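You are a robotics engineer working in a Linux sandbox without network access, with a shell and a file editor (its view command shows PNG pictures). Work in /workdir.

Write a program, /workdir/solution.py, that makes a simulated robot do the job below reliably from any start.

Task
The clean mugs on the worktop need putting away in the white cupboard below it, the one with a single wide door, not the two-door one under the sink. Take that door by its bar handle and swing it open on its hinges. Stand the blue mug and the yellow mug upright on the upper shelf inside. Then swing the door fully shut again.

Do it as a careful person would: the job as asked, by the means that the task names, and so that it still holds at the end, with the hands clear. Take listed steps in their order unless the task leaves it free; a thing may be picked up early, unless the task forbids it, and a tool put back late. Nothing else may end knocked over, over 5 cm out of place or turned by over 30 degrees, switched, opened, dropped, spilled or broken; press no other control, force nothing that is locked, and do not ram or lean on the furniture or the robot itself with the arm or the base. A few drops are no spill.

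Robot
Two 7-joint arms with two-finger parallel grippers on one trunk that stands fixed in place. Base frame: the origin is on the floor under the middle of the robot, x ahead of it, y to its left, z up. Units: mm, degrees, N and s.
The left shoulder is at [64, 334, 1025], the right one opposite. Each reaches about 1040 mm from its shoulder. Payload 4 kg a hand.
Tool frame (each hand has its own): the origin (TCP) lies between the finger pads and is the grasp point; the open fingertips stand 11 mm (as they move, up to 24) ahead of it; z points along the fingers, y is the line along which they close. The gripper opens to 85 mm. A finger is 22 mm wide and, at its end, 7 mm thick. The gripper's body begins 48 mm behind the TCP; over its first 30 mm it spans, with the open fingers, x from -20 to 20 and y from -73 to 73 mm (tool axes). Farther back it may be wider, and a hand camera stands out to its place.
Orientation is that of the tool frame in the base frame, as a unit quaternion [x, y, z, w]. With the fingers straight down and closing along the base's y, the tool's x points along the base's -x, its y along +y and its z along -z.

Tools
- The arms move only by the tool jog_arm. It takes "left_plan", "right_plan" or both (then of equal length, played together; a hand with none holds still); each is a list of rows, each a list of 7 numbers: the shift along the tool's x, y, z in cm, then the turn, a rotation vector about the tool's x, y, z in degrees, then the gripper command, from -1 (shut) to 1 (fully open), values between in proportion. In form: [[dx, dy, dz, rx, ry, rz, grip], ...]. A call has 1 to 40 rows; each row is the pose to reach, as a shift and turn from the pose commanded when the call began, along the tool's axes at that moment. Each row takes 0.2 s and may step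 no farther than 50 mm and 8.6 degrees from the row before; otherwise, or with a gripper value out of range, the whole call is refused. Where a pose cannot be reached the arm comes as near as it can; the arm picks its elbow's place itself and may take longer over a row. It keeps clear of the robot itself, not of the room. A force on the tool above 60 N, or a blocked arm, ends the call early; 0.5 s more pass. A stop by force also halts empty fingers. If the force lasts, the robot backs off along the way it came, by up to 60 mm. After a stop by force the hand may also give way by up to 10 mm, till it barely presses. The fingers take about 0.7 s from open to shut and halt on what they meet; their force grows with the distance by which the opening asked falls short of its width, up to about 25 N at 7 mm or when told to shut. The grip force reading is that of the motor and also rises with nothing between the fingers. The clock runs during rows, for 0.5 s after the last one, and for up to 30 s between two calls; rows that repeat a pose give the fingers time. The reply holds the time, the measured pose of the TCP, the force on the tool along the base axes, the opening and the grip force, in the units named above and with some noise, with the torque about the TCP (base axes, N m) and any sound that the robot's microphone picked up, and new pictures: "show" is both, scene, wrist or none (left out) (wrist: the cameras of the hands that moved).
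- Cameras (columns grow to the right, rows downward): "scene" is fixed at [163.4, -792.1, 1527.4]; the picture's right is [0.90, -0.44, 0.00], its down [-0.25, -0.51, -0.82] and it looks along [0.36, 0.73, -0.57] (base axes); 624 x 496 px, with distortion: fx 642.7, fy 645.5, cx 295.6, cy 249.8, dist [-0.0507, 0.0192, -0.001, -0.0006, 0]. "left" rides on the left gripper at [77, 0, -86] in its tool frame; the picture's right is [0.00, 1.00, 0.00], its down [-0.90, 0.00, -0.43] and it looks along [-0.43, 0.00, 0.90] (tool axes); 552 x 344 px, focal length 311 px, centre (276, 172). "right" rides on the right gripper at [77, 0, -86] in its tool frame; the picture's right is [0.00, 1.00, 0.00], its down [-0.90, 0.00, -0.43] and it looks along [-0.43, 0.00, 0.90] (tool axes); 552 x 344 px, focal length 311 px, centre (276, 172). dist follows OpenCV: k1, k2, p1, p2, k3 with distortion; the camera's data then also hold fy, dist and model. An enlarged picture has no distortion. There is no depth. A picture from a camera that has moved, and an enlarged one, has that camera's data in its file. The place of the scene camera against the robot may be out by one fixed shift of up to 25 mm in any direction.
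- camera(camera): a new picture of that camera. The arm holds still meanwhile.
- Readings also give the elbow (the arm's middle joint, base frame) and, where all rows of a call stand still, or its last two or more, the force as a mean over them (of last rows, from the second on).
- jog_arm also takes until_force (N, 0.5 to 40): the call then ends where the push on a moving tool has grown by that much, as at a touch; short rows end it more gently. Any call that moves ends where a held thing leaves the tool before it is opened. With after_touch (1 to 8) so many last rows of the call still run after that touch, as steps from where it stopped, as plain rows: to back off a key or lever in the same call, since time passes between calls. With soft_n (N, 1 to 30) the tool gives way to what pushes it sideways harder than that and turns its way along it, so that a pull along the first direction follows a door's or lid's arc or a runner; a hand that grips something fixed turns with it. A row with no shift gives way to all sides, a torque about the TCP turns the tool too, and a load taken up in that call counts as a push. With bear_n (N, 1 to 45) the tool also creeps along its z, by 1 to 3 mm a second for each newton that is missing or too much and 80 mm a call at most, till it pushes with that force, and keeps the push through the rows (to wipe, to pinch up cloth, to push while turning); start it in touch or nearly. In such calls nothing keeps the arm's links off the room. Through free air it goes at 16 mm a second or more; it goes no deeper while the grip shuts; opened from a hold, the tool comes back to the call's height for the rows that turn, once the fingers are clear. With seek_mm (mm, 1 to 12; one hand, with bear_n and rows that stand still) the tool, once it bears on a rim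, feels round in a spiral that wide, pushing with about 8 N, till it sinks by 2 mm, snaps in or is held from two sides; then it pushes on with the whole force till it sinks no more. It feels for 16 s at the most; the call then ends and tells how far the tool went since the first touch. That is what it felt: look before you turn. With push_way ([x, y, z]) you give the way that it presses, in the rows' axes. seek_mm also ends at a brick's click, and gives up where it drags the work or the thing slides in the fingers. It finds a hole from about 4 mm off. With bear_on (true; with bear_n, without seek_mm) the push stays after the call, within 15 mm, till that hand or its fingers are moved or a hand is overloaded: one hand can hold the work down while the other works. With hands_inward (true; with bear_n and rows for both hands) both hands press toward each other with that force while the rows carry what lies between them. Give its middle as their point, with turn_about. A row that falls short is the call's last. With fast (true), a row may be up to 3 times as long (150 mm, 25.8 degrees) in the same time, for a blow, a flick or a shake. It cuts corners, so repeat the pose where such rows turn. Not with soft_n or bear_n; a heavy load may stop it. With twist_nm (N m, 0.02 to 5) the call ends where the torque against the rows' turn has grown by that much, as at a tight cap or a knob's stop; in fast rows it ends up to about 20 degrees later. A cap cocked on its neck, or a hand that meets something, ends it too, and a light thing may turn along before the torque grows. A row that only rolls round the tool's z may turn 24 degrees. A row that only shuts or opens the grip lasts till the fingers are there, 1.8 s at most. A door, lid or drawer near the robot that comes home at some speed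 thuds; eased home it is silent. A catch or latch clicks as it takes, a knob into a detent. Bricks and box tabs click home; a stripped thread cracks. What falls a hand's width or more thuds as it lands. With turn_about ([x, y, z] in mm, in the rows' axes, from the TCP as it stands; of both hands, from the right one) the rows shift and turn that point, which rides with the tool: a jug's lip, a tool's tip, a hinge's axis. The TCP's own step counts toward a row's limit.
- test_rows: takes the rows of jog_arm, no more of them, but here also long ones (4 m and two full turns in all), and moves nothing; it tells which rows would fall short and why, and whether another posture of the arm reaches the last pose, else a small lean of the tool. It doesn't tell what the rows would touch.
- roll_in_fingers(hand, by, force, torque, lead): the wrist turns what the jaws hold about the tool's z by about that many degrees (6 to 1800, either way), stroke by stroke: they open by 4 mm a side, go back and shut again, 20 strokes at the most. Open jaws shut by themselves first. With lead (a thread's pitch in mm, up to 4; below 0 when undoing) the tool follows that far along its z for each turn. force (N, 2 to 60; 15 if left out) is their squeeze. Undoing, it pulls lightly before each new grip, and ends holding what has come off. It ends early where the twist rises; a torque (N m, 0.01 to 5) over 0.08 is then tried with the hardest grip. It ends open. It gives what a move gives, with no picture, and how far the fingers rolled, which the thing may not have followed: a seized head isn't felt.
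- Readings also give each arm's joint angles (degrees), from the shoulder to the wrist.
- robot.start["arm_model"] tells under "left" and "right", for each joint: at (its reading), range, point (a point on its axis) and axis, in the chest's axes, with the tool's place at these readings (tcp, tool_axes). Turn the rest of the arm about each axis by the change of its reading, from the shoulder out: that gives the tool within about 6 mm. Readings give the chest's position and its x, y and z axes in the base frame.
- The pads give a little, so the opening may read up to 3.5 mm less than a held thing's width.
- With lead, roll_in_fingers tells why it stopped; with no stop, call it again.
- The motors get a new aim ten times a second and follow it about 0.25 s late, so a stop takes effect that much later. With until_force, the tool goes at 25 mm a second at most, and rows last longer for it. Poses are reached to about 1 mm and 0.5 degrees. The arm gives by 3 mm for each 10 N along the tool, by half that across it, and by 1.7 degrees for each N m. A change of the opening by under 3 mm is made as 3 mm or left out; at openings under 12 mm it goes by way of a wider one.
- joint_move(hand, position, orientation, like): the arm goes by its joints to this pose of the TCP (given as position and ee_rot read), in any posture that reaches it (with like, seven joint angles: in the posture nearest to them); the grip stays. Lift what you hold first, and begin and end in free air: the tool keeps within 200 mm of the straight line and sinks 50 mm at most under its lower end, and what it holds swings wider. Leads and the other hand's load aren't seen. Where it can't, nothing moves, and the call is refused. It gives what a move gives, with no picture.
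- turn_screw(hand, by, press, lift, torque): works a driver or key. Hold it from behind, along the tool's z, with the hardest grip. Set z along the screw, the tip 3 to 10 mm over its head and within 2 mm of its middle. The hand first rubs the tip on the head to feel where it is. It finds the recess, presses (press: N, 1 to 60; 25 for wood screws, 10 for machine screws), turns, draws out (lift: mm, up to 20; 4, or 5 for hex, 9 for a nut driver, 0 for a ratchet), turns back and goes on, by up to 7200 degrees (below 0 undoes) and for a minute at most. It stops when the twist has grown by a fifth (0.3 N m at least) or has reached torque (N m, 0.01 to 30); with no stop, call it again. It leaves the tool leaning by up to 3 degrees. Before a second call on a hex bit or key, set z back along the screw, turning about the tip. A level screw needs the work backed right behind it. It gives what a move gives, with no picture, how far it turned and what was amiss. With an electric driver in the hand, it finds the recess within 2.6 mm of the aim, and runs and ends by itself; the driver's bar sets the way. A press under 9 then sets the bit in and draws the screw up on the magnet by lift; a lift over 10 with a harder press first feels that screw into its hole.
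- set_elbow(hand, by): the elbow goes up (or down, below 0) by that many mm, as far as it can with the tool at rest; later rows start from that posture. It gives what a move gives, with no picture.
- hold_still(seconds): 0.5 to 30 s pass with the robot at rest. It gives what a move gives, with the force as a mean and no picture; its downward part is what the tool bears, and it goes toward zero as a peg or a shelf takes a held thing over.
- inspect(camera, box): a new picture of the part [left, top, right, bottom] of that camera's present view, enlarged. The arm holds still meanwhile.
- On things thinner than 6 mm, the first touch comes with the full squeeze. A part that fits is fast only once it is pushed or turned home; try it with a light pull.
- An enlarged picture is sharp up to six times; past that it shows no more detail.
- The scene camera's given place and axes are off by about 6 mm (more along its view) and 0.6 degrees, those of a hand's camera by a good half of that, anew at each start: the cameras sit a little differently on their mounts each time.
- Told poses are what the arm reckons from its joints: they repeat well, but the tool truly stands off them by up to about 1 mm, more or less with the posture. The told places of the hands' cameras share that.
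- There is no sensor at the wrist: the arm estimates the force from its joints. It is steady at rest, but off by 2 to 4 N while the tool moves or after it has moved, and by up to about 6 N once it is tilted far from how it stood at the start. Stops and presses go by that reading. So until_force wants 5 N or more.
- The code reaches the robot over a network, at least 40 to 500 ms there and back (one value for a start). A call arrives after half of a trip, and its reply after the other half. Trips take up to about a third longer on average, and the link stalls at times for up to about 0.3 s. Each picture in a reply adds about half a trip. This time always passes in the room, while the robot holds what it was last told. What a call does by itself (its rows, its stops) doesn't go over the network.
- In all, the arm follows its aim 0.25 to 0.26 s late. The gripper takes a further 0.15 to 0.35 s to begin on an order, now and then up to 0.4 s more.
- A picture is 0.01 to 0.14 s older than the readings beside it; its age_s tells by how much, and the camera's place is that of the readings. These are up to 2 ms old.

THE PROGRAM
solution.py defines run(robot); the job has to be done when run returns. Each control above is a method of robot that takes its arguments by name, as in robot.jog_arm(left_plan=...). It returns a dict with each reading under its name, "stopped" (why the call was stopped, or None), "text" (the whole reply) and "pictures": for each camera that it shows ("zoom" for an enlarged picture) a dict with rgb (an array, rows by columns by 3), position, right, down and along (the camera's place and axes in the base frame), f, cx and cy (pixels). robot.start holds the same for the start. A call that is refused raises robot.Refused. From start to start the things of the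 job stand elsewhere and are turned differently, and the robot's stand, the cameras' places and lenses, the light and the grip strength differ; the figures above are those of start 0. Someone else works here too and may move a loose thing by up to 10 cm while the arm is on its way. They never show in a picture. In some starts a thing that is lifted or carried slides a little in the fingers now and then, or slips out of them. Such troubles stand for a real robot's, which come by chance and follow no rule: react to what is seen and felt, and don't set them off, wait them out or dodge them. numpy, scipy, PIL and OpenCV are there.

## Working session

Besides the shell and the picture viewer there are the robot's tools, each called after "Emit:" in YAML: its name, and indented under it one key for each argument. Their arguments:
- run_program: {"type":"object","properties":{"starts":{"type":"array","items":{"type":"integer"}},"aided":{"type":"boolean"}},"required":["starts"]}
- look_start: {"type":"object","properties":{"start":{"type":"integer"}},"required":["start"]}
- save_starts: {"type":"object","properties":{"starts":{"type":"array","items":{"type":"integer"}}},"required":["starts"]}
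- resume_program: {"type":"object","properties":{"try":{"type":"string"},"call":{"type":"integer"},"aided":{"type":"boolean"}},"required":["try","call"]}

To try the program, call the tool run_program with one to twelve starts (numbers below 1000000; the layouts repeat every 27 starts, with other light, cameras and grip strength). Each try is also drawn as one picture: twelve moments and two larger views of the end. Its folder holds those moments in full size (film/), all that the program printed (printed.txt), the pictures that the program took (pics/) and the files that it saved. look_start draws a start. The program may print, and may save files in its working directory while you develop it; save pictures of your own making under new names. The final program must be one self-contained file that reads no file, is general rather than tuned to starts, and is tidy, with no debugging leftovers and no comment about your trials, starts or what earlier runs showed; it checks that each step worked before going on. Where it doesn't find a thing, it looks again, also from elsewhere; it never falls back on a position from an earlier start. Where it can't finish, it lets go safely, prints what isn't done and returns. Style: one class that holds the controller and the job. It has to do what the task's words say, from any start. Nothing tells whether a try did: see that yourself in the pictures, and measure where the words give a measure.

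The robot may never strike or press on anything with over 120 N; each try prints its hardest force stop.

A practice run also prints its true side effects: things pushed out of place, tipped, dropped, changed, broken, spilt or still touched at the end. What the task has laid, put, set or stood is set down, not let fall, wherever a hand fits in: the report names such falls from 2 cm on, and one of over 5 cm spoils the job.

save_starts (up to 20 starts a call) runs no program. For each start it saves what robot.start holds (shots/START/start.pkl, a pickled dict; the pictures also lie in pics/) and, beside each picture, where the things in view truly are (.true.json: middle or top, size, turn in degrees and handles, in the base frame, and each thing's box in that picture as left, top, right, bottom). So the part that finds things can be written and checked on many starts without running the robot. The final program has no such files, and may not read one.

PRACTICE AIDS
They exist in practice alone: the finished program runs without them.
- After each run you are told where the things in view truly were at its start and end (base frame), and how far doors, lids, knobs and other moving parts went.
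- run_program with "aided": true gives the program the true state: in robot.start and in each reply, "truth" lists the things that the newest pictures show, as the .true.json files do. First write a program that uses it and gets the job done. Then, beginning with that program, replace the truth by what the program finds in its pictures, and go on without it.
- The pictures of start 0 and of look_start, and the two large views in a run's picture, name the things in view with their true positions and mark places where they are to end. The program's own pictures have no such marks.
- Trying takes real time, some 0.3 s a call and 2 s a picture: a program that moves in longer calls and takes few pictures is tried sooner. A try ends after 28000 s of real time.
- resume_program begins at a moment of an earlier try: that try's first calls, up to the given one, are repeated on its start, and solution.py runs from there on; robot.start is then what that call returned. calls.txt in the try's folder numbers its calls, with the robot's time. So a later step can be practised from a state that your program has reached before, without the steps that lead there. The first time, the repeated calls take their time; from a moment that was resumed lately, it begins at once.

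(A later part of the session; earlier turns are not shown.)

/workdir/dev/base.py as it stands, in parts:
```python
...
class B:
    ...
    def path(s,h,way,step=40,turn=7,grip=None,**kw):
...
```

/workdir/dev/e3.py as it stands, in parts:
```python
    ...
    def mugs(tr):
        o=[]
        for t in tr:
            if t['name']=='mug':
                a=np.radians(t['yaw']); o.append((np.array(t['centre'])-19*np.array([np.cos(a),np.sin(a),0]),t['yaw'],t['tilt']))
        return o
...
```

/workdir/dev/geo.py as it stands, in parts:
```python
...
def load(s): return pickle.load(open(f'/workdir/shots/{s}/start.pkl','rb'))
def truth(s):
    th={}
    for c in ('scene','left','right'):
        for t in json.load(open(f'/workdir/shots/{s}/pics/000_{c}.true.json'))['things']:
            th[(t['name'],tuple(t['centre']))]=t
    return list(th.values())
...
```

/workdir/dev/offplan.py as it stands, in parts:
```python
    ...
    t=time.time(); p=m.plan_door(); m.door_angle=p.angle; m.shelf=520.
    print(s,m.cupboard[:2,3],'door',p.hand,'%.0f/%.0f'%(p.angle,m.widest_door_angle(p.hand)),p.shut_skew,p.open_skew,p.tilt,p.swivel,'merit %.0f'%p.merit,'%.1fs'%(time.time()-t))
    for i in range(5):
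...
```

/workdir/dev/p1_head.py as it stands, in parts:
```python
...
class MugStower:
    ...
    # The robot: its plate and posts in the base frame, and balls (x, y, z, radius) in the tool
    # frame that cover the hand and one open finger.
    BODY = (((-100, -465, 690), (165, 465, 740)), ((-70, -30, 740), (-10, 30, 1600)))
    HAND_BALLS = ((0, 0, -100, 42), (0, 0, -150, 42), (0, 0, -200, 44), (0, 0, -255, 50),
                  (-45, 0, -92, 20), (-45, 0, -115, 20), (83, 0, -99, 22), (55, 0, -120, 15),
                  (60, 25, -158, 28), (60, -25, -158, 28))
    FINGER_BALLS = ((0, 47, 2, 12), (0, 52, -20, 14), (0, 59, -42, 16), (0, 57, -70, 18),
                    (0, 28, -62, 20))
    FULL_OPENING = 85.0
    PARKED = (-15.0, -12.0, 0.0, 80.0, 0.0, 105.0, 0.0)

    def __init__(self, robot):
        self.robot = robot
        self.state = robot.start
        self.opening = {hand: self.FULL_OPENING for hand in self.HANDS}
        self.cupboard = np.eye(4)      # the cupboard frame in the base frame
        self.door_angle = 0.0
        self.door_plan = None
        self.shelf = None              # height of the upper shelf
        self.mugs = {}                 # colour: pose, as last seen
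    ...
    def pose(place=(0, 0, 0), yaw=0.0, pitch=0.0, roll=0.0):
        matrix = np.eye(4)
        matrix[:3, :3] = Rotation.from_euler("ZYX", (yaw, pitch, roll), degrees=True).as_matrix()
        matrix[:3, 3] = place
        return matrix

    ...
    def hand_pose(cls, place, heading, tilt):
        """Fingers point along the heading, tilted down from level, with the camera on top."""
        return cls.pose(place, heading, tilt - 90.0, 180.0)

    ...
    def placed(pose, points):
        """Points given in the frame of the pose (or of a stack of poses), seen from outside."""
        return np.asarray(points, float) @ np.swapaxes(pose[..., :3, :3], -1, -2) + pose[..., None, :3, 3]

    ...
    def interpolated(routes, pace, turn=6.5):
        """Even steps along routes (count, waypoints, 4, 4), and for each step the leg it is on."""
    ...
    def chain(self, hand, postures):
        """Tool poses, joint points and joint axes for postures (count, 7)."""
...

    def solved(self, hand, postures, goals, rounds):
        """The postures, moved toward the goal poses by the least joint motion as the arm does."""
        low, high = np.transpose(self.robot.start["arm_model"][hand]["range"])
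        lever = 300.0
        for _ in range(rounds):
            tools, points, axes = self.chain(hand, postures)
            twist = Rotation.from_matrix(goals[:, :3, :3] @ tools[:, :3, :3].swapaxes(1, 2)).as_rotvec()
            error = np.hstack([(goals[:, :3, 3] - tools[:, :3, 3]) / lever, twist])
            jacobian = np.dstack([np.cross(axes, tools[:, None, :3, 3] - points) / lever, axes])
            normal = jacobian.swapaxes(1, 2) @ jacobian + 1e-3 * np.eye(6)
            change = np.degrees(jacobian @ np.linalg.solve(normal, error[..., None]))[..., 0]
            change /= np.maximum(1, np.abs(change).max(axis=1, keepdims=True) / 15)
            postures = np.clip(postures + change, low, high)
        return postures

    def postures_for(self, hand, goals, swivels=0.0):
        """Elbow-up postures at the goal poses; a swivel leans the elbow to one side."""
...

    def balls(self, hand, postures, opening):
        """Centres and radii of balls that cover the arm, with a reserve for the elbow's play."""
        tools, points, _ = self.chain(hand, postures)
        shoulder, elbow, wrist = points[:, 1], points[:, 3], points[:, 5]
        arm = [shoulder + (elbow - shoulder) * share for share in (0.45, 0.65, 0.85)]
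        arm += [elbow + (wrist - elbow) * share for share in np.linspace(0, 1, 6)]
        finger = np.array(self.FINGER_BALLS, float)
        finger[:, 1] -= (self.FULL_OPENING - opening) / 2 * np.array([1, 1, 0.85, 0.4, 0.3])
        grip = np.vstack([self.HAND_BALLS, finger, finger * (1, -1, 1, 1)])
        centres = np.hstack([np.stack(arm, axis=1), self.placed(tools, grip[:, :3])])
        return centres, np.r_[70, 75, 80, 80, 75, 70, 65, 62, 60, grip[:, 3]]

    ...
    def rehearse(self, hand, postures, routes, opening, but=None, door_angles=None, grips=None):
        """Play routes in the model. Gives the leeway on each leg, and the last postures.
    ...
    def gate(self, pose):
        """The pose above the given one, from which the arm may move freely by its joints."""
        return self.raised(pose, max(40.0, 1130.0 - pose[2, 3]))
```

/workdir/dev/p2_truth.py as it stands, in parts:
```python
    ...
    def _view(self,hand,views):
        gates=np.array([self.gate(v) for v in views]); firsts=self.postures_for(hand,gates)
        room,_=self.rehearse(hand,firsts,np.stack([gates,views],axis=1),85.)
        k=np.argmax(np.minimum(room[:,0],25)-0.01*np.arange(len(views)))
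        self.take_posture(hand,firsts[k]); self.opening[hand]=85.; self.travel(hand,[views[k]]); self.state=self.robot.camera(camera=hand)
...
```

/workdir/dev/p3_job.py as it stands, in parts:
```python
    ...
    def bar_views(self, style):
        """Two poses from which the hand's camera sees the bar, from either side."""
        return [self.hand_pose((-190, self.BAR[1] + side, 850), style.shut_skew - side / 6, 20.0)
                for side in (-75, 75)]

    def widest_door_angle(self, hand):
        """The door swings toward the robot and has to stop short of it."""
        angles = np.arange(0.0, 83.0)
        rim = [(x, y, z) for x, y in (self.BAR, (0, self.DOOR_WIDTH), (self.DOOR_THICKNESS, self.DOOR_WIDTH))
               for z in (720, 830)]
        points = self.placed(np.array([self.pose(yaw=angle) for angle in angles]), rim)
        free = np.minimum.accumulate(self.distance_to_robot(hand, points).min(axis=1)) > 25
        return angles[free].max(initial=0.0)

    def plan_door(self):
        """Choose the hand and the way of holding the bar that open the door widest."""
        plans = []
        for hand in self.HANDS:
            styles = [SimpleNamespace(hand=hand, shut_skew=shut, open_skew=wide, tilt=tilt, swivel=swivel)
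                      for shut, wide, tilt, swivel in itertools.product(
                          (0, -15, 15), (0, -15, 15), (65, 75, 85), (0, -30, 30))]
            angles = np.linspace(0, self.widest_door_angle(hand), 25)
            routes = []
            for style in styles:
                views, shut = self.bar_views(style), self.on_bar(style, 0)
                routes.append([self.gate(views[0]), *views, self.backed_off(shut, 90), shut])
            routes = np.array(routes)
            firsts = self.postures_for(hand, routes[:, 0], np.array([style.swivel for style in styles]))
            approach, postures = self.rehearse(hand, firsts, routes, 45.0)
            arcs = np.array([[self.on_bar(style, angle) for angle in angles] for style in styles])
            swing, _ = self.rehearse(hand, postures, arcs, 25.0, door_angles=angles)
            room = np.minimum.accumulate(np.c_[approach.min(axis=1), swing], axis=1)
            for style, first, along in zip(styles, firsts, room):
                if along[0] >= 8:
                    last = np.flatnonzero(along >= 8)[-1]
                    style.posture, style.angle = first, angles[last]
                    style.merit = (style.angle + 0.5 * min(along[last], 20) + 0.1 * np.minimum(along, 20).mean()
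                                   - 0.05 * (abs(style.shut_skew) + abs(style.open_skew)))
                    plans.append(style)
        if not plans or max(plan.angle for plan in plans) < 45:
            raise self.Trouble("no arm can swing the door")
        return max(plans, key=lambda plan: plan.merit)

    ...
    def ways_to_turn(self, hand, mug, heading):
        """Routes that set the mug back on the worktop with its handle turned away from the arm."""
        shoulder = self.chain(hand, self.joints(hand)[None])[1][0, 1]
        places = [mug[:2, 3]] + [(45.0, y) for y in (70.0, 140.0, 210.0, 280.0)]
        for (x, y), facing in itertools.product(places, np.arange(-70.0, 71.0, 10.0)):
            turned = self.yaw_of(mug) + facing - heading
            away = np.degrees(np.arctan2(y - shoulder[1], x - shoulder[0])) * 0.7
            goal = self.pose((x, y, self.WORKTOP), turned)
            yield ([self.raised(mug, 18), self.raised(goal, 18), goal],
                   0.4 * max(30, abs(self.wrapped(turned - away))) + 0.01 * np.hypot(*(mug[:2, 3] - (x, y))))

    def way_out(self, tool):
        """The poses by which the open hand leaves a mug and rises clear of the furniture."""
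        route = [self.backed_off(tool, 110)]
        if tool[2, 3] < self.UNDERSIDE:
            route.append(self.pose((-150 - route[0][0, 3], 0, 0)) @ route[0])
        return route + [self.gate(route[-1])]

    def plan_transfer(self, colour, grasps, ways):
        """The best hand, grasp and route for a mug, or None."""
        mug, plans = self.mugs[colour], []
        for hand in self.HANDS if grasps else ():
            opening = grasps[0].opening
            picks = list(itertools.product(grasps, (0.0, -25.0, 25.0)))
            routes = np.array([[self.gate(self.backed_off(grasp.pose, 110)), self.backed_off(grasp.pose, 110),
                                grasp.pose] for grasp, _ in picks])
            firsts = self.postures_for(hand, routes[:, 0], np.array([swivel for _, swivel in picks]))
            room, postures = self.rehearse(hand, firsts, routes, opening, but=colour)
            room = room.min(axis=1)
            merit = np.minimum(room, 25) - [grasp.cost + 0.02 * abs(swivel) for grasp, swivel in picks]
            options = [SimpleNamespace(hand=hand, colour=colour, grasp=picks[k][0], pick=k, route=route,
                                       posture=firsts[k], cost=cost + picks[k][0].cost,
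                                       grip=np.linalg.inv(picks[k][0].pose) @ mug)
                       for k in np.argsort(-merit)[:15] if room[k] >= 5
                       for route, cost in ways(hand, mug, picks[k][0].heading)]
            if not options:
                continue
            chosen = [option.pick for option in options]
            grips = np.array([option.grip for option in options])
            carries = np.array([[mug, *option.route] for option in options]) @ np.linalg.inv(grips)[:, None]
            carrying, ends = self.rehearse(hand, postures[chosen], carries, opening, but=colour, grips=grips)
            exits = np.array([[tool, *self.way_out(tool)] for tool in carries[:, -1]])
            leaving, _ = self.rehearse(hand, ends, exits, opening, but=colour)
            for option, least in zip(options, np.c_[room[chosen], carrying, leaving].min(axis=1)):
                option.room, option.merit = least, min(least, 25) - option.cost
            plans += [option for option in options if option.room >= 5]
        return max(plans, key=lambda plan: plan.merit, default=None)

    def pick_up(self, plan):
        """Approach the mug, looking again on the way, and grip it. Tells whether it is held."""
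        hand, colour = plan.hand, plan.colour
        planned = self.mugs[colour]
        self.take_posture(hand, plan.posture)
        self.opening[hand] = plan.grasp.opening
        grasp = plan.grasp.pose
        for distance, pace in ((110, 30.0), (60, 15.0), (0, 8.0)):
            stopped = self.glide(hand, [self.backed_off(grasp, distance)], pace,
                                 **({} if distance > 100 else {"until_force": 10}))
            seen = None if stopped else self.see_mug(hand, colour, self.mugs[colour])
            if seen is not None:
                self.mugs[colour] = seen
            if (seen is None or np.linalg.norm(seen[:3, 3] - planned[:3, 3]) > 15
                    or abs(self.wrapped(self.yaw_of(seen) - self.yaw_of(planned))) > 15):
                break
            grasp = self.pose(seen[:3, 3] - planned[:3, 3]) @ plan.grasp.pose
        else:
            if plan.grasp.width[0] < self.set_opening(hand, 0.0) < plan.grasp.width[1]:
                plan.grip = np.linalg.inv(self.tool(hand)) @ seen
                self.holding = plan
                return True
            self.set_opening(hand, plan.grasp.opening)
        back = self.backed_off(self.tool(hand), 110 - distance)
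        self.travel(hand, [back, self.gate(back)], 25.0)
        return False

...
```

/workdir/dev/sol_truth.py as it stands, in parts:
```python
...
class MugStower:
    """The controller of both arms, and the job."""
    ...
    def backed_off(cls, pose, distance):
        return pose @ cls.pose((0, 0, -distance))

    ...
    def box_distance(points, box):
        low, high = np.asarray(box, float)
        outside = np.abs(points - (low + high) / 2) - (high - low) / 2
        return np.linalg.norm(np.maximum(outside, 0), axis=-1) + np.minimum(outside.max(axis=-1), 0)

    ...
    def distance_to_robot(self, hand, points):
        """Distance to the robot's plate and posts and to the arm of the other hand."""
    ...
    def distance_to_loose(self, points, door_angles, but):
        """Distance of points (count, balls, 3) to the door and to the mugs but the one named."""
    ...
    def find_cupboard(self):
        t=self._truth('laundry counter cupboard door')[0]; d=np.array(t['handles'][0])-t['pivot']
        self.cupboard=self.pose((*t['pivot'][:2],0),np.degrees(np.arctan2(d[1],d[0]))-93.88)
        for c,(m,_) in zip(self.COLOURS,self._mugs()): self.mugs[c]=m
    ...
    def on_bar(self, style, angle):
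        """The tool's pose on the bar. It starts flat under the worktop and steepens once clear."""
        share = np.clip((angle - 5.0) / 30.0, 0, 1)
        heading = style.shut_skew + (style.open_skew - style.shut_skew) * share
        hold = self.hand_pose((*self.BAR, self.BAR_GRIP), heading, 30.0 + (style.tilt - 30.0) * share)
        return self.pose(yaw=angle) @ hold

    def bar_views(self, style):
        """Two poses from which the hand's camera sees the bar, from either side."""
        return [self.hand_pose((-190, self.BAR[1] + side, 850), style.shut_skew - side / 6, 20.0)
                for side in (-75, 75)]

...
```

```bash
cd /workdir; python3 - <<'E'
import re
s=open('dev/p1_head.py').read()
a=s.index('    def solved('); b=s.index('    def balls(')
s=s[:a]+'''    def solved(self, hand, postures, goals, rounds, keep_swivel=False):
        """The postures, moved toward the goal poses by the least joint motion, as the arm does."""
        low, high = np.transpose(self.robot.start["arm_model"][hand]["range"])
        lever = 300.0
        for _ in range(rounds):
            tools, points, axes = self.chain(hand, postures)
            twist = Rotation.from_matrix(goals[:, :3, :3] @ tools[:, :3, :3].swapaxes(1, 2)).as_rotvec()
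            error = np.hstack([(goals[:, :3, 3] - tools[:, :3, 3]) / lever, twist])
            jacobian = np.dstack([np.cross(axes, tools[:, None, :3, 3] - points) / lever, axes])
            if keep_swivel:
                jacobian[:, 2] = 0
            normal = jacobian.swapaxes(1, 2) @ jacobian + 1e-3 * np.eye(6)
            change = np.degrees(jacobian @ np.linalg.solve(normal, error[..., None]))[..., 0]
            change /= np.maximum(1, np.abs(change).max(axis=1, keepdims=True) / 15)
            postures = np.clip(postures + change, low, high)
        return postures

    def first_postures(self, hand, routes, bearings):
        """Postures at the start of the routes from which the arm ends them with the given bearings."""
        model = self.robot.start["arm_model"][hand]
        swivels, bends = np.transpose(bearings)
        wrists = self.placed(self.cupboard @ routes[:, -1], [(0, 0, -310)])[:, 0] - model["point"][1]
        postures = np.tile((0.0, 40.0, 0.0, 85.0, 0.0, 0.0, 0.0), (len(routes), 1))
        postures[:, 0] = np.degrees(np.arctan2(wrists[:, 1], wrists[:, 0])) * model["axis"][0][2] + swivels
        postures[:, 2], postures[:, 5] = swivels, bends
        postures = self.solved(hand, postures, routes[:, -1], 30, keep_swivel=True)
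        for goals in self.interpolated(routes[:, ::-1], 40.0)[0].swapaxes(0, 1):
            postures = self.solved(hand, postures, goals, 3)
        return postures

'''+s[b:]
s=s.replace('''    FULL_OPENING = 85.0
''','''    FULL_OPENING = 85.0
    # Bearings of the arm to choose from: how far the elbow leans, and which way the wrist bends.
    BEARINGS = ((0, 40), (0, -40), (-30, 40), (30, 40), (-30, -40), (30, -40))
''')
open('dev/p1_head.py','w').write(s)
s=open('dev/p3_job.py').read()
s=s.replace('''tilt=tilt, swivel=swivel)
                      for shut, wide, tilt, swivel in itertools.product(
                          (0, -15, 15), (0, -15, 15), (65, 75, 85), (0, -30, 30))]''','''tilt=tilt, bearing=bearing)
                      for shut, wide, tilt, bearing in itertools.product(
                          (0, -15, 15), (0, -15, 15), (65, 75, 85), self.BEARINGS)]''')
s=s.replace("self.postures_for(hand, routes[:, 0], np.array([style.swivel for style in styles]))","self.first_postures(hand, routes, [style.bearing for style in styles])")
s=s.replace("itertools.product(grasps, (0.0, -25.0, 25.0))","itertools.product(grasps, self.BEARINGS)")
s=s.replace("self.postures_for(hand, routes[:, 0], np.array([swivel for _, swivel in picks]))","self.first_postures(hand, routes, [bearing for _, bearing in picks])")
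s=s.replace("0.02 * abs(swivel) for grasp, swivel in picks]","0.02 * abs(bearing[0]) for grasp, bearing in picks]")
open('dev/p3_job.py','w').write(s)
s=open('dev/p2_truth.py').read()
s=s.replace('''        gates=np.array([self.gate(v) for v in views]); firsts=self.postures_for(hand,gates)
        room,_=self.rehearse(hand,firsts,np.stack([gates,views],axis=1),85.)''','''        bs=[b for v in views for b in self.BEARINGS]; views=np.repeat(views,6,axis=0)
        routes=np.array([[self.gate(v),v] for v in views]); firsts=self.first_postures(hand,routes,bs)
        room,_=self.rehearse(hand,firsts,routes,85.)''')
open('dev/p2_truth.py','w').write(s)
E
sed -i 's/p.swivel/p.bearing,p.posture/' dev/offplan.py
cat dev/p1_head.py dev/p2_truth.py dev/p3_job.py > dev/sol_truth.py
export OMP_NUM_THREADS=1 OPENBLAS_NUM_THREADS=1; (python3 dev/offplan.py 0 1 2 3 4 > /tmp/a.txt 2>&1 & python3 dev/offplan.py 5 8 14 15 > /tmp/b.txt 2>&1; wait); cat /tmp/a.txt /tmp/b.txt
```

```text
0 [ 768. -358.] door right 62/75 0 15 85 (-30, 40) [  40.   30.  -29.   94.  101.   56. -113.] merit 62 2.7s
     blue [ 11. 292.] yaw -61 left open 85.0 head -75.0 gcost 0 room 40 lift 940.0 to [125. 395. 520.] 4 22.1s
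     yellow [17. 43.] yaw 101 right open 85.0 head -65.0 gcost 12 room 12 lift 940.0 to [125. 245. 520.] 156 7.6s
1 [867.  78.] door right 82/82 15 0 75 (-30, -40) [ 24.  29. -45. 101.   3. -12.  19.] merit 92 2.6s
     blue [104. 227.] yaw 157 left open 85.0 head -25.0 gcost 9 room 21 lift 940.0 to [125. 170. 520.] 172 6.8s
     yellow [188.  23.] yaw 176 left open 36.0 head -40.0 gcost 6 room 22 lift 928.0 to [ 45. 280. 910.] -114 3.5s
     yellow [ 45. 280.] yaw -114 left open 85.0 head -65.0 gcost 4 room 30 lift 940.0 to [125. 320. 520.] -59 9.8s
2 [ 718. -308.] door right 62/62 15 0 85 (-30, 40) [  41.   26.  -27.  100.  109.   43. -117.] merit 69 2.8s
     blue [ 42. 190.] yaw -161 right open 85.0 head 20.0 gcost 8 room 21 lift 940.0 to [125. 395. 520.] -171 14.0s
     yellow [179. 180.] yaw -99 left open 85.0 head -50.0 gcost 4 room 25 lift 940.0 to [125. 170. 520.] -79 9.6s
3 [867.   7.] door right 82/82 0 0 75 (-30, -40) [ 39.  16. -26. 114. -23. -21.  26.] merit 94 2.8s
     blue [169. 222.] yaw -72 left open 85.0 head -45.0 gcost 0 room 28 lift 940.0 to [125. 170. 520.] -37 16.5s
     yellow [179.  23.] yaw 162 left open 36.0 head -50.0 gcost 6 room 21 lift 928.0 to [ 45. 280. 910.] -118 7.2s
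     yellow [ 45. 280.] yaw -118 left open 85.0 head -65.0 gcost 5 room 30 lift 940.0 to [125. 320. 520.] -63 13.1s
4 [867. -64.] door right 82/82 0 0 75 (-30, -40) [ 27.   9. -29. 123.   1. -21.   4.] merit 94 2.5s
     yellow [34. 62.] yaw -11 left open 85.0 head -40.0 gcost 0 room 40 lift 940.0 to [125. 170. 520.] 19 25.9s
     blue [143. 226.] yaw -158 right open 85.0 head 10.0 gcost 12 room 21 lift 940.0 to [125. 395. 520.] -178 14.8s
5 [ 768. -408.] door left 75/75 15 0 75 (-30, -40) [ 27.  36. -47.  92. -88. -97.  60.] merit 82 2.7s
     blue [ 40. 185.] yaw -85 left open 85.0 head -65.0 gcost 0 room 29 lift 940.0 to [125. 395. 520.] -30 23.6s
     yellow [51. 37.] yaw -4 right open 85.0 head -35.0 gcost 0 room 40 lift 940.0 to [125. 170. 520.] 21 9.9s
8 [ 768. -458.] door left 75/75 15 0 85 (0, -40) [  55.   33.   -6.   84. -104.  -81.   65.] merit 81 2.5s
     blue [ 13. 276.] yaw -50 right open 85.0 head -55.0 gcost 0 room 33 lift 940.0 to [125. 170. 520.] -5 23.0s
     yellow [114.  92.] yaw -142 right open 85.0 head 40.0 gcost 9 room 21 lift 940.0 to [125. 395. 520.] -172 9.3s
14 [ 718. -358.] door right 59/62 0 0 85 (-30, 40) [  42.   28.  -33.   98.  100.   62. -116.] merit 67 2.7s
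     yellow [ 28. 208.] yaw 126 right open 85.0 head 75.0 gcost 5 room 18 lift 940.0 to [125. 170. 520.] 21 15.8s
     blue [153. 225.] yaw 28 left open 85.0 head -5.0 gcost 0 room 29 lift 940.0 to [125. 320. 520.] 23 16.9s
Traceback (most recent call last):
  File "/workdir/dev/offplan.py", line 11, in <module>
    t=time.time(); p=m.plan_door(); m.door_angle=p.angle; m.shelf=520.
                     ~~~~~~~~~~~^^
  File "/workdir/dev/sol_truth.py", line 424, in plan_door
    raise self.Trouble("no arm can swing the door")
sol_truth.MugStower.Trouble: no arm can swing the door
```

```bash
cd /workdir; cat > dev/why.py <<'E'
import numpy as np
def why(m,hand,q,opening,angle,but=None):
    c,r=m.balls(hand,q[None],opening); out=[]
    def add(n,d):
        d=(d-r)[0]; out.append((round(float(d.min())),n,int(d.argmin())))
    add('robot',m.distance_to_robot(hand,c)); add('loose',m.distance_to_loose(c,angle,but))
    for i,b in enumerate(m.KEEP_OUT): add('box%d'%i,m.box_distance(c,b))
    lo,hi=np.transpose(m.robot.start['arm_model'][hand]['range']); lo[3]=14
    sl=np.minimum(q-lo,hi-q); out.append((round(3*sl.min()),'joint',int(sl.argmin())+1))
    return sorted(out)[:2]
E
cat > dev/dbg.py <<'E'
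import sys,itertools; sys.path.insert(0,'/workdir/dev')
from geo import load,truth
from why import why
import numpy as np
from types import SimpleNamespace
from sol_truth import MugStower
np.set_printoptions(precision=0,suppress=True,linewidth=200)
for s in map(int,sys.argv[1:]):
  class R: start=load(s)
  R.start['truth']=truth(s)
  m=MugStower(R); m.state=dict(R.start); m.find_cupboard()
  for h in m.HANDS: m.state[h+'_joint angles']=m.PARKED
  for hand in m.HANDS:
   for sk,bear in [(0,(0,-40)),(15,(0,-40)),(-15,(0,40))]:
    st=SimpleNamespace(shut_skew=sk,open_skew=0,tilt=80)
    v=m.bar_views(st); sh=m.on_bar(st,0); r=np.array([[m.gate(v[0]),*v,m.backed_off(sh,90),sh]])
    q=m.first_postures(hand,r,[bear]); print(s,hand,sk,bear,q[0],why(m,hand,q[0],45.,0))
    for k in range(4):
        room,q=m.rehearse(hand,q,r[:,k:k+2],45.)
        if room.min()<10: print('     leg',k,room[0],q[0],why(m,hand,q[0],45.,0))
    A=np.arange(0,81,5.);n=0
    for a,b in zip(A,A[1:]):
        room,q=m.rehearse(hand,q,np.array([[m.on_bar(st,a),m.on_bar(st,b)]]),25.,door_angles=np.array([a,b]))
        if room.min()<10:
            print('     angle',b,room[0],q[0],why(m,hand,q[0],25.,b)); n+=1
            if n>1: break
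E
python3 dev/dbg.py 0 15
```

```text
0 left 0 (0, -40) [ 29.  17. -24. 113. -86. -62.  57.] [(61, 'robot', 0), (96, 'joint', 4)]
     leg 1 [0.] [  4.  59.   9. 145.  15. -94.  -1.] [(0, 'joint', 4), (61, 'robot', 0)]
0 left 15 (0, -40) [ 43.  24. -13. 101. -98. -76.  59.] [(61, 'robot', 0), (123, 'joint', 6)]
     leg 1 [1.] [ 22.  58.   9. 145. -16. -89. -14.] [(1, 'joint', 4), (61, 'robot', 0)]
0 left -15 (0, 40) [ 16.  10. -27. 122. -69. -43.  51.] [(61, 'robot', 0), (68, 'joint', 4)]
     leg 1 [6.] [-13.  56.   6. 138.  43. -83.   6.] [(20, 'joint', 4), (61, 'robot', 0)]
     angle 25.0 [-6.] [ 78.  54.  62. 119. -66.  25.   4.] [(24, 'loose', 24), (60, 'robot', 2)]
     angle 40.0 [-5.] [ 91.  57.  70. 112. -56.  54. -35.] [(-5, 'robot', 3), (18, 'loose', 15)]
0 right 0 (0, -40) [ 74.  28.  22.  95. -92. -34.  65.] [(61, 'robot', 0), (149, 'joint', 4)]
     angle 65.0 [-370.] [ 35.  23.  -4. 145. -97.   3. 124.] [(-15, 'loose', 24), (0, 'joint', 4)]
     angle 70.0 [-1131.] [ 35.  19.  10. 145. -99.  10. 143.] [(-3, 'loose', 26), (0, 'joint', 4)]
0 right 15 (0, -40) [ 69.  23.  24. 104. -53. -18.  36.] [(61, 'robot', 0), (124, 'joint', 4)]
     angle 60.0 [6.] [ 60.  26.  20. 143. -74.  12.  91.] [(6, 'joint', 4), (18, 'loose', 15)]
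     angle 65.0 [-453.] [ 48.  23.  13. 145. -95.  10. 124.] [(-21, 'loose', 24), (0, 'joint', 4)]
0 right -15 (0, 40) [  71.   35.   12.   81.   74.   55. -107.] [(61, 'robot', 0), (185, 'joint', 6)]
     leg 1 [-1170.] [ 69. 103.  11.   2.  59.  97. -87.] [(-36, 'joint', 4), (56, 'robot', 0)]
     leg 2 [-1134.] [  63.   79.    8.   32.   57.   66. -101.] [(55, 'joint', 4), (61, 'box0', 24)]
     leg 3 [-10.] [ 56.  91.   7.  11.  55.  67. -91.] [(-10, 'joint', 4), (17, 'box3', 24)]
     angle 65.0 [-382.] [ 36.  23.  -2. 145.  80.  -4. -53.] [(-16, 'loose', 24), (0, 'joint', 4)]
     angle 70.0 [-1120.] [ 35.  19.  10. 145.  82. -10. -38.] [(-4, 'loose', 26), (0, 'joint', 4)]
15 left 0 (0, -40) [  68.   36.   -5.   79. -125. -114.   49.] [(8, 'joint', 6), (61, 'robot', 0)]
     leg 1 [-12.] [  86.   56.  -11.  132. -121.  -74.  -11.] [(-12, 'robot', 8), (40, 'joint', 4)]
     angle 60.0 [-1646.] [  70.   94.  -16.    2. -160. -117.   14.] [(-36, 'joint', 4), (-36, 'loose', 10)]
     angle 65.0 [-2859.] [  72.  105.  -15.    2. -160. -117.   19.] [(-36, 'joint', 4), (-25, 'loose', 8)]
15 left 15 (0, -40) [  67.   43.    4.   65. -132. -117.   51.] [(0, 'joint', 6), (61, 'robot', 0)]
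     leg 0 [-40.] [  67.   66.    4.   74. -142.  -99.   28.] [(54, 'joint', 6), (61, 'robot', 0)]
     angle 60.0 [-1620.] [  69.   94.   -9.    2. -168. -117.   12.] [(-44, 'loose', 10), (-36, 'joint', 4)]
     angle 65.0 [-2800.] [  70.  104.   -8.    2. -169. -117.   13.] [(-58, 'loose', 8), (-36, 'joint', 4)]
15 left -15 (0, 40) [  85.   28.   14.   93.   54.   97. -126.] [(48, 'robot', 4), (60, 'joint', 6)]
     leg 1 [-249.] [ 115.   59.   17.  144.   66.   47. -175.] [(-74, 'robot', 4), (0, 'joint', 7)]
     leg 2 [-157.] [ 103.   56.   42.  139.   72.   26. -174.] [(-80, 'robot', 3), (3, 'joint', 7)]
     leg 3 [-439.] [  84.   62.   35.  138.  108.   30. -175.] [(0, 'joint', 7), (18, 'box3', 24)]
     angle 5.0 [-241.] [  89.   61.   33.  131.   74.   31. -175.] [(0, 'joint', 7), (1, 'robot', 2)]
     angle 60.0 [-1518.] [  66.   93.    6.    2.   -5.  117. -173.] [(-43, 'loose', 10), (-36, 'joint', 4)]
15 right 0 (0, -40) [ 65.  -1.  23. 132.  36. -25. -27.] [(38, 'joint', 4), (61, 'robot', 0)]
     leg 0 [-106.] [ 57.  60.  19. 145.  15. -97. -11.] [(0, 'joint', 4), (61, 'robot', 0)]
     leg 1 [-22.] [ 93.  54.  -1. 123. -61. -69.   2.] [(-22, 'robot', 3), (65, 'joint', 4)]
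15 right 15 (0, -40) [ 50.   5.  24. 127.  75. -46. -51.] [(54, 'joint', 4), (61, 'robot', 0)]
     leg 1 [5.] [ 80.  55.  -6. 134. -36. -80.  -1.] [(34, 'joint', 4), (37, 'robot', 8)]
15 right -15 (0, 40) [  48.    1.  -13.  131.  139.   27. -148.] [(42, 'joint', 4), (61, 'robot', 0)]
     leg 0 [-4.] [  51.   60.  -13.  144.  162.   95. -175.] [(0, 'joint', 7), (61, 'robot', 0)]
     leg 1 [-6.] [  77.   61.  -30.  109.  105.   92. -161.] [(5, 'robot', 7), (43, 'joint', 7)]
     angle 50.0 [0.] [ -3.  27. -19. 139. 175. -13. -95.] [(0, 'joint', 5), (18, 'loose', 15)]
     angle 55.0 [0.] [-13.  28. -19. 137. 175. -17. -80.] [(0, 'joint', 5), (18, 'loose', 9)]
```

```bash
cd /workdir; python3 - <<'E'
s=open('dev/p3_job.py').read()
a=s.index('        return [self.hand_pose((-190'); b=s.index('    def widest_door_angle')
s=s[:a]+'''        return [self.pose((0, side, 0)) @ self.backed_off(self.on_bar(style, 0), 100) for side in (-55, 55)]

'''+s[b:]
s=s.replace("(0, -15, 15), (0, -15, 15), (65, 75, 85), self.BEARINGS)]","(0, -15, 15), (0, -15, 15), (70, 80, 88), self.BEARINGS)]")
a=s.index('    def plan_transfer('); b=s.index('    def pick_up(')
s=s[:a]+'''    def plan_picks(self, hand, colour, grasps):
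        """The best few ways for this hand to come at the mug."""
        picks = [SimpleNamespace(hand=hand, colour=colour, grasp=grasp, bearing=bearing)
                 for grasp in grasps for bearing in self.BEARINGS]
        standoffs = [self.backed_off(pick.grasp.pose, 110) for pick in picks]
        routes = np.array([[self.gate(pose), pose, pick.grasp.pose] for pose, pick in zip(standoffs, picks)])
        firsts = self.first_postures(hand, routes, [pick.bearing for pick in picks])
        room, lasts = self.rehearse(hand, firsts, routes, grasps[0].opening, but=colour)
        for pick, first, last, least in zip(picks, firsts, lasts, room.min(axis=1)):
            pick.posture, pick.at_mug, pick.room = first, last, least
            pick.grip = np.linalg.inv(pick.grasp.pose) @ self.mugs[colour]
            pick.cost = pick.grasp.cost + 0.05 * abs(pick.grasp.heading) + 0.02 * abs(pick.bearing[0])
        picks = [pick for pick in picks if pick.room >= 5]
        return sorted(picks, key=lambda pick: pick.cost - min(pick.room, 20))[:12]

    def plan_transfer(self, colour, grasps, ways):
        """The best hand, grasp and route for a mug, or None."""
        mug, best = self.mugs[colour], None
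        for hand in self.HANDS if grasps else ():
            plans = [SimpleNamespace(**{**vars(pick), "route": route, "cost": pick.cost + cost})
                     for pick in self.plan_picks(hand, colour, grasps)
                     for route, cost in ways(hand, mug, pick.grasp.heading)]
            plans.sort(key=lambda plan: plan.cost - min(plan.room, 20))
            while plans and (best is None or min(plans[0].room, 20) - plans[0].cost > best.merit + 1):
                batch, plans = plans[:120], plans[120:]
                grips = np.array([plan.grip for plan in batch])
                carries = np.array([[mug, *plan.route] for plan in batch]) @ np.linalg.inv(grips)[:, None]
                carrying, ends = self.rehearse(hand, np.array([plan.at_mug for plan in batch]), carries,
                                               grasps[0].opening, but=colour, grips=grips)
                exits = np.array([[tool, *self.way_out(tool)] for tool in carries[:, -1]])
                leaving, _ = self.rehearse(hand, ends, exits, grasps[0].opening, but=colour)
                for plan, least in zip(batch, np.c_[carrying, leaving].min(axis=1)):
                    plan.room = min(plan.room, least)
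                    plan.merit = min(plan.room, 20) - plan.cost
                    if plan.room >= 5 and (best is None or plan.merit > best.merit):
                        best = plan
        return best

'''+s[b:]
open('dev/p3_job.py','w').write(s)
E
cat dev/p1_head.py dev/p2_truth.py dev/p3_job.py > dev/sol_truth.py
export OMP_NUM_THREADS=1 OPENBLAS_NUM_THREADS=1; (python3 dev/offplan.py 0 1 2 3 4 6 7 9 10 > /tmp/a.txt 2>&1 & python3 dev/offplan.py 5 8 11 12 13 14 16 17 15 > /tmp/b.txt 2>&1; wait); cat /tmp/a.txt /tmp/b.txt | sed 's/  */ /g'
```

```text
0 [ 768. -358.] door left 75/75 0 0 70 (0, 40) [ 44. 12. 17. 107. -104. -22. 87.] merit 87 1.9s
 blue [ 11. 292.] yaw -61 left open 85.0 head -30.0 gcost 0 room 40 lift 940.0 to [125. 395. 520.] -41 2.2s
 yellow [17. 43.] yaw 101 right open 85.0 head -65.0 gcost 12 room 21 lift 940.0 to [125. 170. 520.] 156 1.1s
1 [867. 78.] door right 82/82 0 0 70 (0, -40) [ 69. 31. -3. 77. -119. -27. 109.] merit 92 1.9s
 blue [104. 227.] yaw 157 left open 85.0 head -25.0 gcost 9 room 21 lift 940.0 to [125. 170. 520.] 172 1.1s
 yellow [188. 23.] yaw 176 left open 36.0 head -40.0 gcost 6 room 22 lift 928.0 to [ 45. 280. 910.] -114 1.3s
 yellow [ 45. 280.] yaw -114 left open 85.0 head -70.0 gcost 3 room 22 lift 940.0 to [125. 320. 520.] -54 1.2s
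2 [ 718. -308.] door left 62/62 15 0 70 (0, -40) [ 37. 11. -3. 108. -105. -47. 77.] merit 72 2.1s
 blue [ 42. 190.] yaw -161 left open 85.0 head 15.0 gcost 9 room 20 lift 940.0 to [125. 395. 520.] 174 1.3s
 yellow [179. 180.] yaw -99 left open 85.0 head -50.0 gcost 4 room 25 lift 940.0 to [125. 170. 520.] -79 1.1s
3 [867. 7.] door right 82/82 0 0 70 (0, -40) [ 74. 23. 10. 92. -119. -18. 106.] merit 94 2.0s
 blue [169. 222.] yaw -72 left open 85.0 head -45.0 gcost 0 room 28 lift 940.0 to [125. 170. 520.] -37 4.3s
 yellow [179. 23.] yaw 162 left open 36.0 head -50.0 gcost 6 room 21 lift 928.0 to [ 45. 280. 910.] -118 4.5s
 yellow [ 45. 280.] yaw -118 left open 85.0 head -70.0 gcost 4 room 22 lift 940.0 to [125. 320. 520.] -58 1.2s
4 [867. -64.] door right 82/82 0 0 70 (-30, -40) [ 42. 17. -27. 102. -94. -24. 90.] merit 94 1.9s
 yellow [34. 62.] yaw -11 left open 85.0 head -20.0 gcost 0 room 40 lift 940.0 to [125. 170. 520.] -1 3.7s
 blue [143. 226.] yaw -158 right open 85.0 head 10.0 gcost 12 room 21 lift 940.0 to [125. 320. 520.] -178 2.3s
6 [ 768. -408.] door left 75/75 0 0 80 (-30, -40) [ 4. 21. -44. 101. -92. -46. 82.] merit 86 1.9s
 yellow [79. 36.] yaw 2 right open 85.0 head 0.0 gcost 0 room 33 lift 940.0 to [125. 170. 520.] -8 2.1s
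 blue [ 22. 313.] yaw -177 left open 85.0 head 5.0 gcost 9 room 21 lift 940.0 to [125. 395. 520.] 168 0.9s
7 [867. 78.] door right 82/82 15 0 70 (-30, 40) [ 80. 30. 32. 83. 119. -17. -130.] merit 92 1.9s
 blue [ 1. 12.] yaw 2 left open 85.0 head -10.0 gcost 0 room 29 lift 940.0 to [125. 170. 520.] 2 4.4s
 yellow [184. 28.] yaw 172 left open 36.0 head -40.0 gcost 6 room 26 lift 928.0 to [ 45. 280. 910.] -118 4.5s
 yellow [ 45. 280.] yaw -118 left open 85.0 head -70.0 gcost 4 room 22 lift 940.0 to [125. 320. 520.] -58 1.1s
9 [ 768. -358.] door left 75/75 0 0 70 (0, 40) [ 44. 12. 17. 107. -104. -22. 87.] merit 87 1.9s
 blue [ 28. 283.] yaw 116 right open 85.0 head 75.0 gcost 2 room 18 lift 940.0 to [125. 170. 520.] 31 3.9s
 yellow [175. 60.] yaw -140 right open 85.0 head 35.0 gcost 9 room 21 lift 940.0 to [125. 395. 520.] -165 1.0s
10 [ 768. -308.] door left 75/75 0 0 70 (0, 40) [ 46. 10. 27. 111. -102. -15. 88.] merit 87 1.9s
 yellow [121. 73.] yaw 140 right open 85.0 head -40.0 gcost 8 room 14 lift 940.0 to [125. 170. 520.] 170 1.2s
 blue [ 82. 204.] yaw 90 right open 85.0 head 55.0 gcost 0 room 18 lift 1035.0 to [125. 320. 520.] 45 6.7s
5 [ 768. -408.] door left 75/75 0 0 80 (-30, 40) [ 4. 21. -44. 101. 88. 46. -98.] merit 86 1.9s
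 yellow [51. 37.] yaw -4 right open 85.0 head 30.0 gcost 0 room 20 lift 940.0 to [125. 170. 520.] -44 2.4s
 blue [ 40. 185.] yaw -85 left open 85.0 head -50.0 gcost 0 room 40 lift 940.0 to [125. 395. 520.] -45 1.1s
8 [ 768. -458.] door left 72/75 0 -15 80 (-30, -40) [ 11. 26. -45. 95. -92. -54. 82.] merit 80 1.9s
 blue [ 13. 276.] yaw -50 left open 85.0 head -15.0 gcost 0 room 31 lift 940.0 to [125. 395. 520.] -65 2.8s
 yellow [114. 92.] yaw -142 right open 85.0 head 40.0 gcost 9 room 21 lift 940.0 to [125. 245. 520.] 168 1.0s
11 [867. -64.] door right 82/82 0 0 70 (-30, -40) [ 42. 17. -27. 102. -94. -24. 90.] merit 94 1.9s
 blue [ 80. 174.] yaw -25 left open 85.0 head 0.0 gcost 0 room 27 lift 940.0 to [125. 170. 520.] -35 2.3s
 yellow [47. 33.] yaw -164 right open 85.0 head 10.0 gcost 10 room 21 lift 940.0 to [125. 320. 520.] 176 1.0s
12 [ 768. -358.] door left 75/75 0 0 70 (0, 40) [ 44. 12. 17. 107. -104. -22. 87.] merit 87 1.9s
 blue [ 93. 179.] yaw 104 right open 85.0 head 55.0 gcost 4 room 22 lift 940.0 to [125. 170. 520.] 39 2.0s
 yellow [175. 60.] yaw -140 right open 85.0 head 35.0 gcost 9 room 21 lift 940.0 to [125. 395. 520.] -165 1.0s
13 [867. 78.] door right 82/82 0 0 70 (0, -40) [ 69. 31. -3. 77. -119. -27. 109.] merit 92 1.8s
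 blue [27. 17.] yaw 180 left open 85.0 head -15.0 gcost 12 room 21 lift 940.0 to [125. 170. 520.] -175 4.4s
 yellow [151. 8.] yaw 94 left open 85.0 head -70.0 gcost 13 room 21 lift 940.0 to [125. 320. 520.] 174 2.8s
14 [ 718. -358.] door left 62/62 0 0 70 (-30, -40) [ -5. 11. -45. 112. -93. -38. 79.] merit 74 2.0s
 yellow [ 28. 208.] yaw 126 right open 85.0 head 75.0 gcost 5 room 29 lift 940.0 to [125. 170. 520.] 21 2.3s
 blue [153. 225.] yaw 28 left open 85.0 head -5.0 gcost 0 room 40 lift 940.0 to [125. 320. 520.] 23 1.3s
16 [ 768. -358.] door left 75/75 0 0 70 (0, 40) [ 44. 12. 17. 107. -104. -22. 87.] merit 87 1.9s
 yellow [88. 22.] yaw 15 right open 85.0 head 0.0 gcost 0 room 23 lift 940.0 to [125. 170. 520.] 5 3.3s
 blue [ 32. 228.] yaw -150 right open 85.0 head 30.0 gcost 8 room 21 lift 940.0 to [125. 320. 520.] -170 2.3s
17 [867. -63.] door right 82/82 0 0 70 (-30, -40) [ 42. 17. -27. 102. -94. -24. 90.] merit 94 1.9s
 blue [ 96. 211.] yaw 15 left open 85.0 head 0.0 gcost 0 room 40 lift 940.0 to [125. 170. 520.] 5 3.3s
 yellow [45. 30.] yaw 1 right open 85.0 head 0.0 gcost 0 room 40 lift 940.0 to [125. 320. 520.] -9 2.1s
15 [ 867. -134.] door right 82/82 0 15 70 (-30, -40) [ 40. 8. -20. 112. -91. -14. 86.] merit 93 1.9s
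 blue [143. 236.] yaw -147 right open 85.0 head 20.0 gcost 12 room 21 lift 940.0 to [125. 170. 520.] -177 1.7s
 yellow [174. 60.] yaw -140 left open 36.0 head -60.0 gcost 6 room 24 lift 928.0 to [ 45. 280. 910.] -70 1.7s
 yellow [ 45. 280.] yaw -70 left open 85.0 head -35.0 gcost 0 room 40 lift 940.0 to [125. 320. 520.] -45 1.1s
```

```bash
cd /workdir; sed -i 's/(70.0, 140.0, 210.0, 280.0)/(70.0, 130.0, 190.0, 250.0)/' dev/p3_job.py; cat dev/p1_head.py dev/p2_truth.py dev/p3_job.py dev/log.py > solution.py; echo 'print("."*1500)' >> /dev/null
```

```text
(no output)
```

Emit:
run_program:
  starts: [0,1]
  aided: true

```text
start 0: the program crashed; ended at 29 s after 5 calls; force stops 0; side effects: none; picture: runs/006_start0/film.png
truly, at the start (base frame, mm): laundry counter cupboard door middle [777.0, -60.0, 510.0], turned to 0.0 degrees (shut 0.0, open 94.0); mug middle [788.0, -83.0, 957.0], turned -61.0 degrees; mug middle [781.0, -296.0, 957.0], turned 101.0 degrees
truly, at the end (base frame, mm): laundry counter cupboard door middle [777.0, -60.0, 510.0], turned to 0.0 degrees (shut 0.0, open 94.0); mug middle [788.0, -83.0, 957.0], turned -61.0 degrees; mug middle [781.0, -296.0, 957.0], turned 101.0 degrees; thimble middle [888.0, -40.0, 921.0], turned 180.0 degrees; measuring jug middle [928.0, 190.0, 982.0], turned -90.0 degrees; iron heat dial middle [290.0, -665.0, 958.0], turned to 0.0 degrees (shut 0.0, open 270.0); iron middle [290.0, -650.0, 955.0], turned -90.0 degrees
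truly, parts that move: laundry counter cupboard door turns from 0 (shut) to 94 (open) degrees: 0 at the start, 0 to 0 on the way, 0 at the end; iron heat dial turns from 0 (shut) to 270 (open) degrees: 0 at the start, 0 to 0 on the way, 0 at the end
> find_cupboard
   1 joi l t 8.0 p [293.3, 391.1, 1246.6] F [-1.9, -1.1, 2.9] w 85.1 q [-13, -12, 1, 80, 0, 105, -1] 
   2 joi r t 16.4 p [293.9, -391.2, 1247.1] F [-1.1, -1.1, 0.8] w 85.1 q [-14, -12, 1, 80, 0, 105, 0] 
> open_door
> plan_door
< plan_door hand=left shut_skew=0 open_skew=0 tilt=70 bearing=(0, 40) posture=[  43.8   12.2   16.7  107.1 -103.6  -22.3   86.9] angle=75.0 merit=87.0 cpu 1.9
   3 joi l t 25.6 p [643.3, 147.0, 1129.5] F [0.6, -0.8, 1.5] w 85.1 q [40, 12, 12, 107, -103, -23, 87] 
> measure_cupboard left
   4 jog l t 28.2 p [644.1, 147.6, 845.6] F [-0.7, -0.6, 1.9] w 85.1 q [26, 48, -5, 122, -35, -53, 10] 
Traceback (most recent call last):
  File "solution.py", line 747, in run
    try: MugStower(p).run()
         ~~~~~~~~~~~~~~~~^^
  File "solution.py", line 704, in run
    self.open_door()
    ~~~~~~~~~~~~~~^^
  File "solution.py", line 735, in g
    t=_tm.process_time(); print('>',name,*[x for x in a if isinstance(x,(str,list)) and len(str(x))<40]); r=f(self,*a,**k)
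                                                                                                            ~^^^^^^^^^^^^^
  File "solution.py", line 463, in open_door
    self.measure_cupboard(hand, self.bar_views(plan))
    ~~~~~~~~~~~~~~~~~~~~~^^^^^^^^^^^^^^^^^^^^^^^^^^^^
  File "solution.py", line 735, in g
    t=_tm.process_time(); print('>',name,*[x for x in a if isinstance(x,(str,list)) and len(str(x))<40]); r=f(self,*a,**k)
                                                                                                            ~^^^^^^^^^^^^^
  File "solution.py", line 349, in measure_cupboard
    self.travel(hand,[v]); self.state=self.robot.camera(camera=hand)
    ~~~~~~~~~~~^^^^^^^^^^
  File "solution.py", line 304, in travel
    stopped = self.glide(hand, route, pace)
  File "solution.py", line 291, in glide
    here = self.tool(hand) if start is None else start
           ~~~~~~~~~^^^^^^
  File "solution.py", line 144, in tool
    pose[:3, :3] = Rotation.from_quat(self.state[hand + "_ee_rot"]).as_matrix()
                                      ~~~~~~~~~~^^^^^^^^^^^^^^^^^^
KeyError: 'left_ee_rot'

start 1: the program crashed; ended at 30 s after 5 calls; force stops 0; side effects: none; picture: runs/006_start1/film.png
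truly, at the start (base frame, mm): laundry counter cupboard door middle [662.0, 295.0, 510.0], turned to 0.0 degrees (shut 0.0, open 94.0); mug middle [762.0, 305.0, 957.0], turned -158.0 degrees; mug middle [969.0, 215.0, 957.0], turned -139.0 degrees; measuring jug middle [592.0, 579.0, 982.0], turned -45.0 degrees; brooch middle [670.0, 444.0, 916.0], turned -135.0 degrees; thimble middle [727.0, 388.0, 921.0], turned -135.0 degrees
truly, at the end (base frame, mm): laundry counter cupboard door middle [662.0, 295.0, 510.0], turned to 0.0 degrees (shut 0.0, open 94.0); mug middle [762.0, 305.0, 957.0], turned -158.0 degrees; mug middle [969.0, 215.0, 957.0], turned -139.0 degrees; brooch middle [670.0, 444.0, 916.0], turned -135.0 degrees; thimble middle [727.0, 388.0, 921.0], turned -135.0 degrees; measuring jug middle [592.0, 579.0, 982.0], turned -45.0 degrees
truly, parts that move: laundry counter cupboard door turns from 0 (shut) to 94 (open) degrees: 0 at the start, 0 to 0 on the way, 0 at the end
> find_cupboard
   1 joi l t 9.2 p [293.6, 391.2, 1245.9] F [0.7, 0.2, 1.6] w 85.2 q [-13, -12, 2, 80, 1, 105, -1] 
   2 joi r t 17.2 p [294.1, -391.2, 1247.0] F [-0.1, -0.8, -0.8] w 85.2 q [-14, -12, 0, 80, 0, 105, 0] 
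> open_door
> plan_door
< plan_door hand=right shut_skew=0 open_skew=0 tilt=70 bearing=(0, -40) posture=[  68.8   31.4   -2.8   77.1 -119.   -26.8  109.4] angle=82.0 merit=91.7 cpu 1.9
   3 joi r t 26.7 p [421.6, 346.5, 1130.1] F [-0.8, -0.8, -1.2] w 85.2 q [66, 32, -7, 77, -115, -28, 107] 
> measure_cupboard right
   4 jog r t 29.3 p [420.8, 346.5, 845.4] F [-2.7, -0.5, -0.3] w 85.2 q [69, 55, -2, 92, -44, -33, 27] 
Traceback (most recent call last):
  File "solution.py", line 747, in run
    try: MugStower(p).run()
         ~~~~~~~~~~~~~~~~^^
  File "solution.py", line 704, in run
    self.open_door()
    ~~~~~~~~~~~~~~^^
  File "solution.py", line 735, in g
    t=_tm.process_time(); print('>',name,*[x for x in a if isinstance(x,(str,list)) and len(str(x))<40]); r=f(self,*a,**k)
                                                                                                            ~^^^^^^^^^^^^^
  File "solution.py", line 463, in open_door
    self.measure_cupboard(hand, self.bar_views(plan))
    ~~~~~~~~~~~~~~~~~~~~~^^^^^^^^^^^^^^^^^^^^^^^^^^^^
  File "solution.py", line 735, in g
    t=_tm.process_time(); print('>',name,*[x for x in a if isinstance(x,(str,list)) and len(str(x))<40]); r=f(self,*a,**k)
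                                                                                                            ~^^^^^^^^^^^^^
  File "solution.py", line 349, in measure_cupboard
    self.travel(hand,[v]); self.state=self.robot.camera(camera=hand)
    ~~~~~~~~~~~^^^^^^^^^^
  File "solution.py", line 304, in travel
    stopped = self.glide(hand, route, pace)
  File "solution.py", line 291, in glide
    here = self.tool(hand) if start is None else start
           ~~~~~~~~~^^^^^^
  File "solution.py", line 144, in tool
    pose[:3, :3] = Rotation.from_quat(self.state[hand + "_ee_rot"]).as_matrix()
                                      ~~~~~~~~~~^^^^^^^^^^^^^^^^^^
KeyError: 'right_ee_rot'
```

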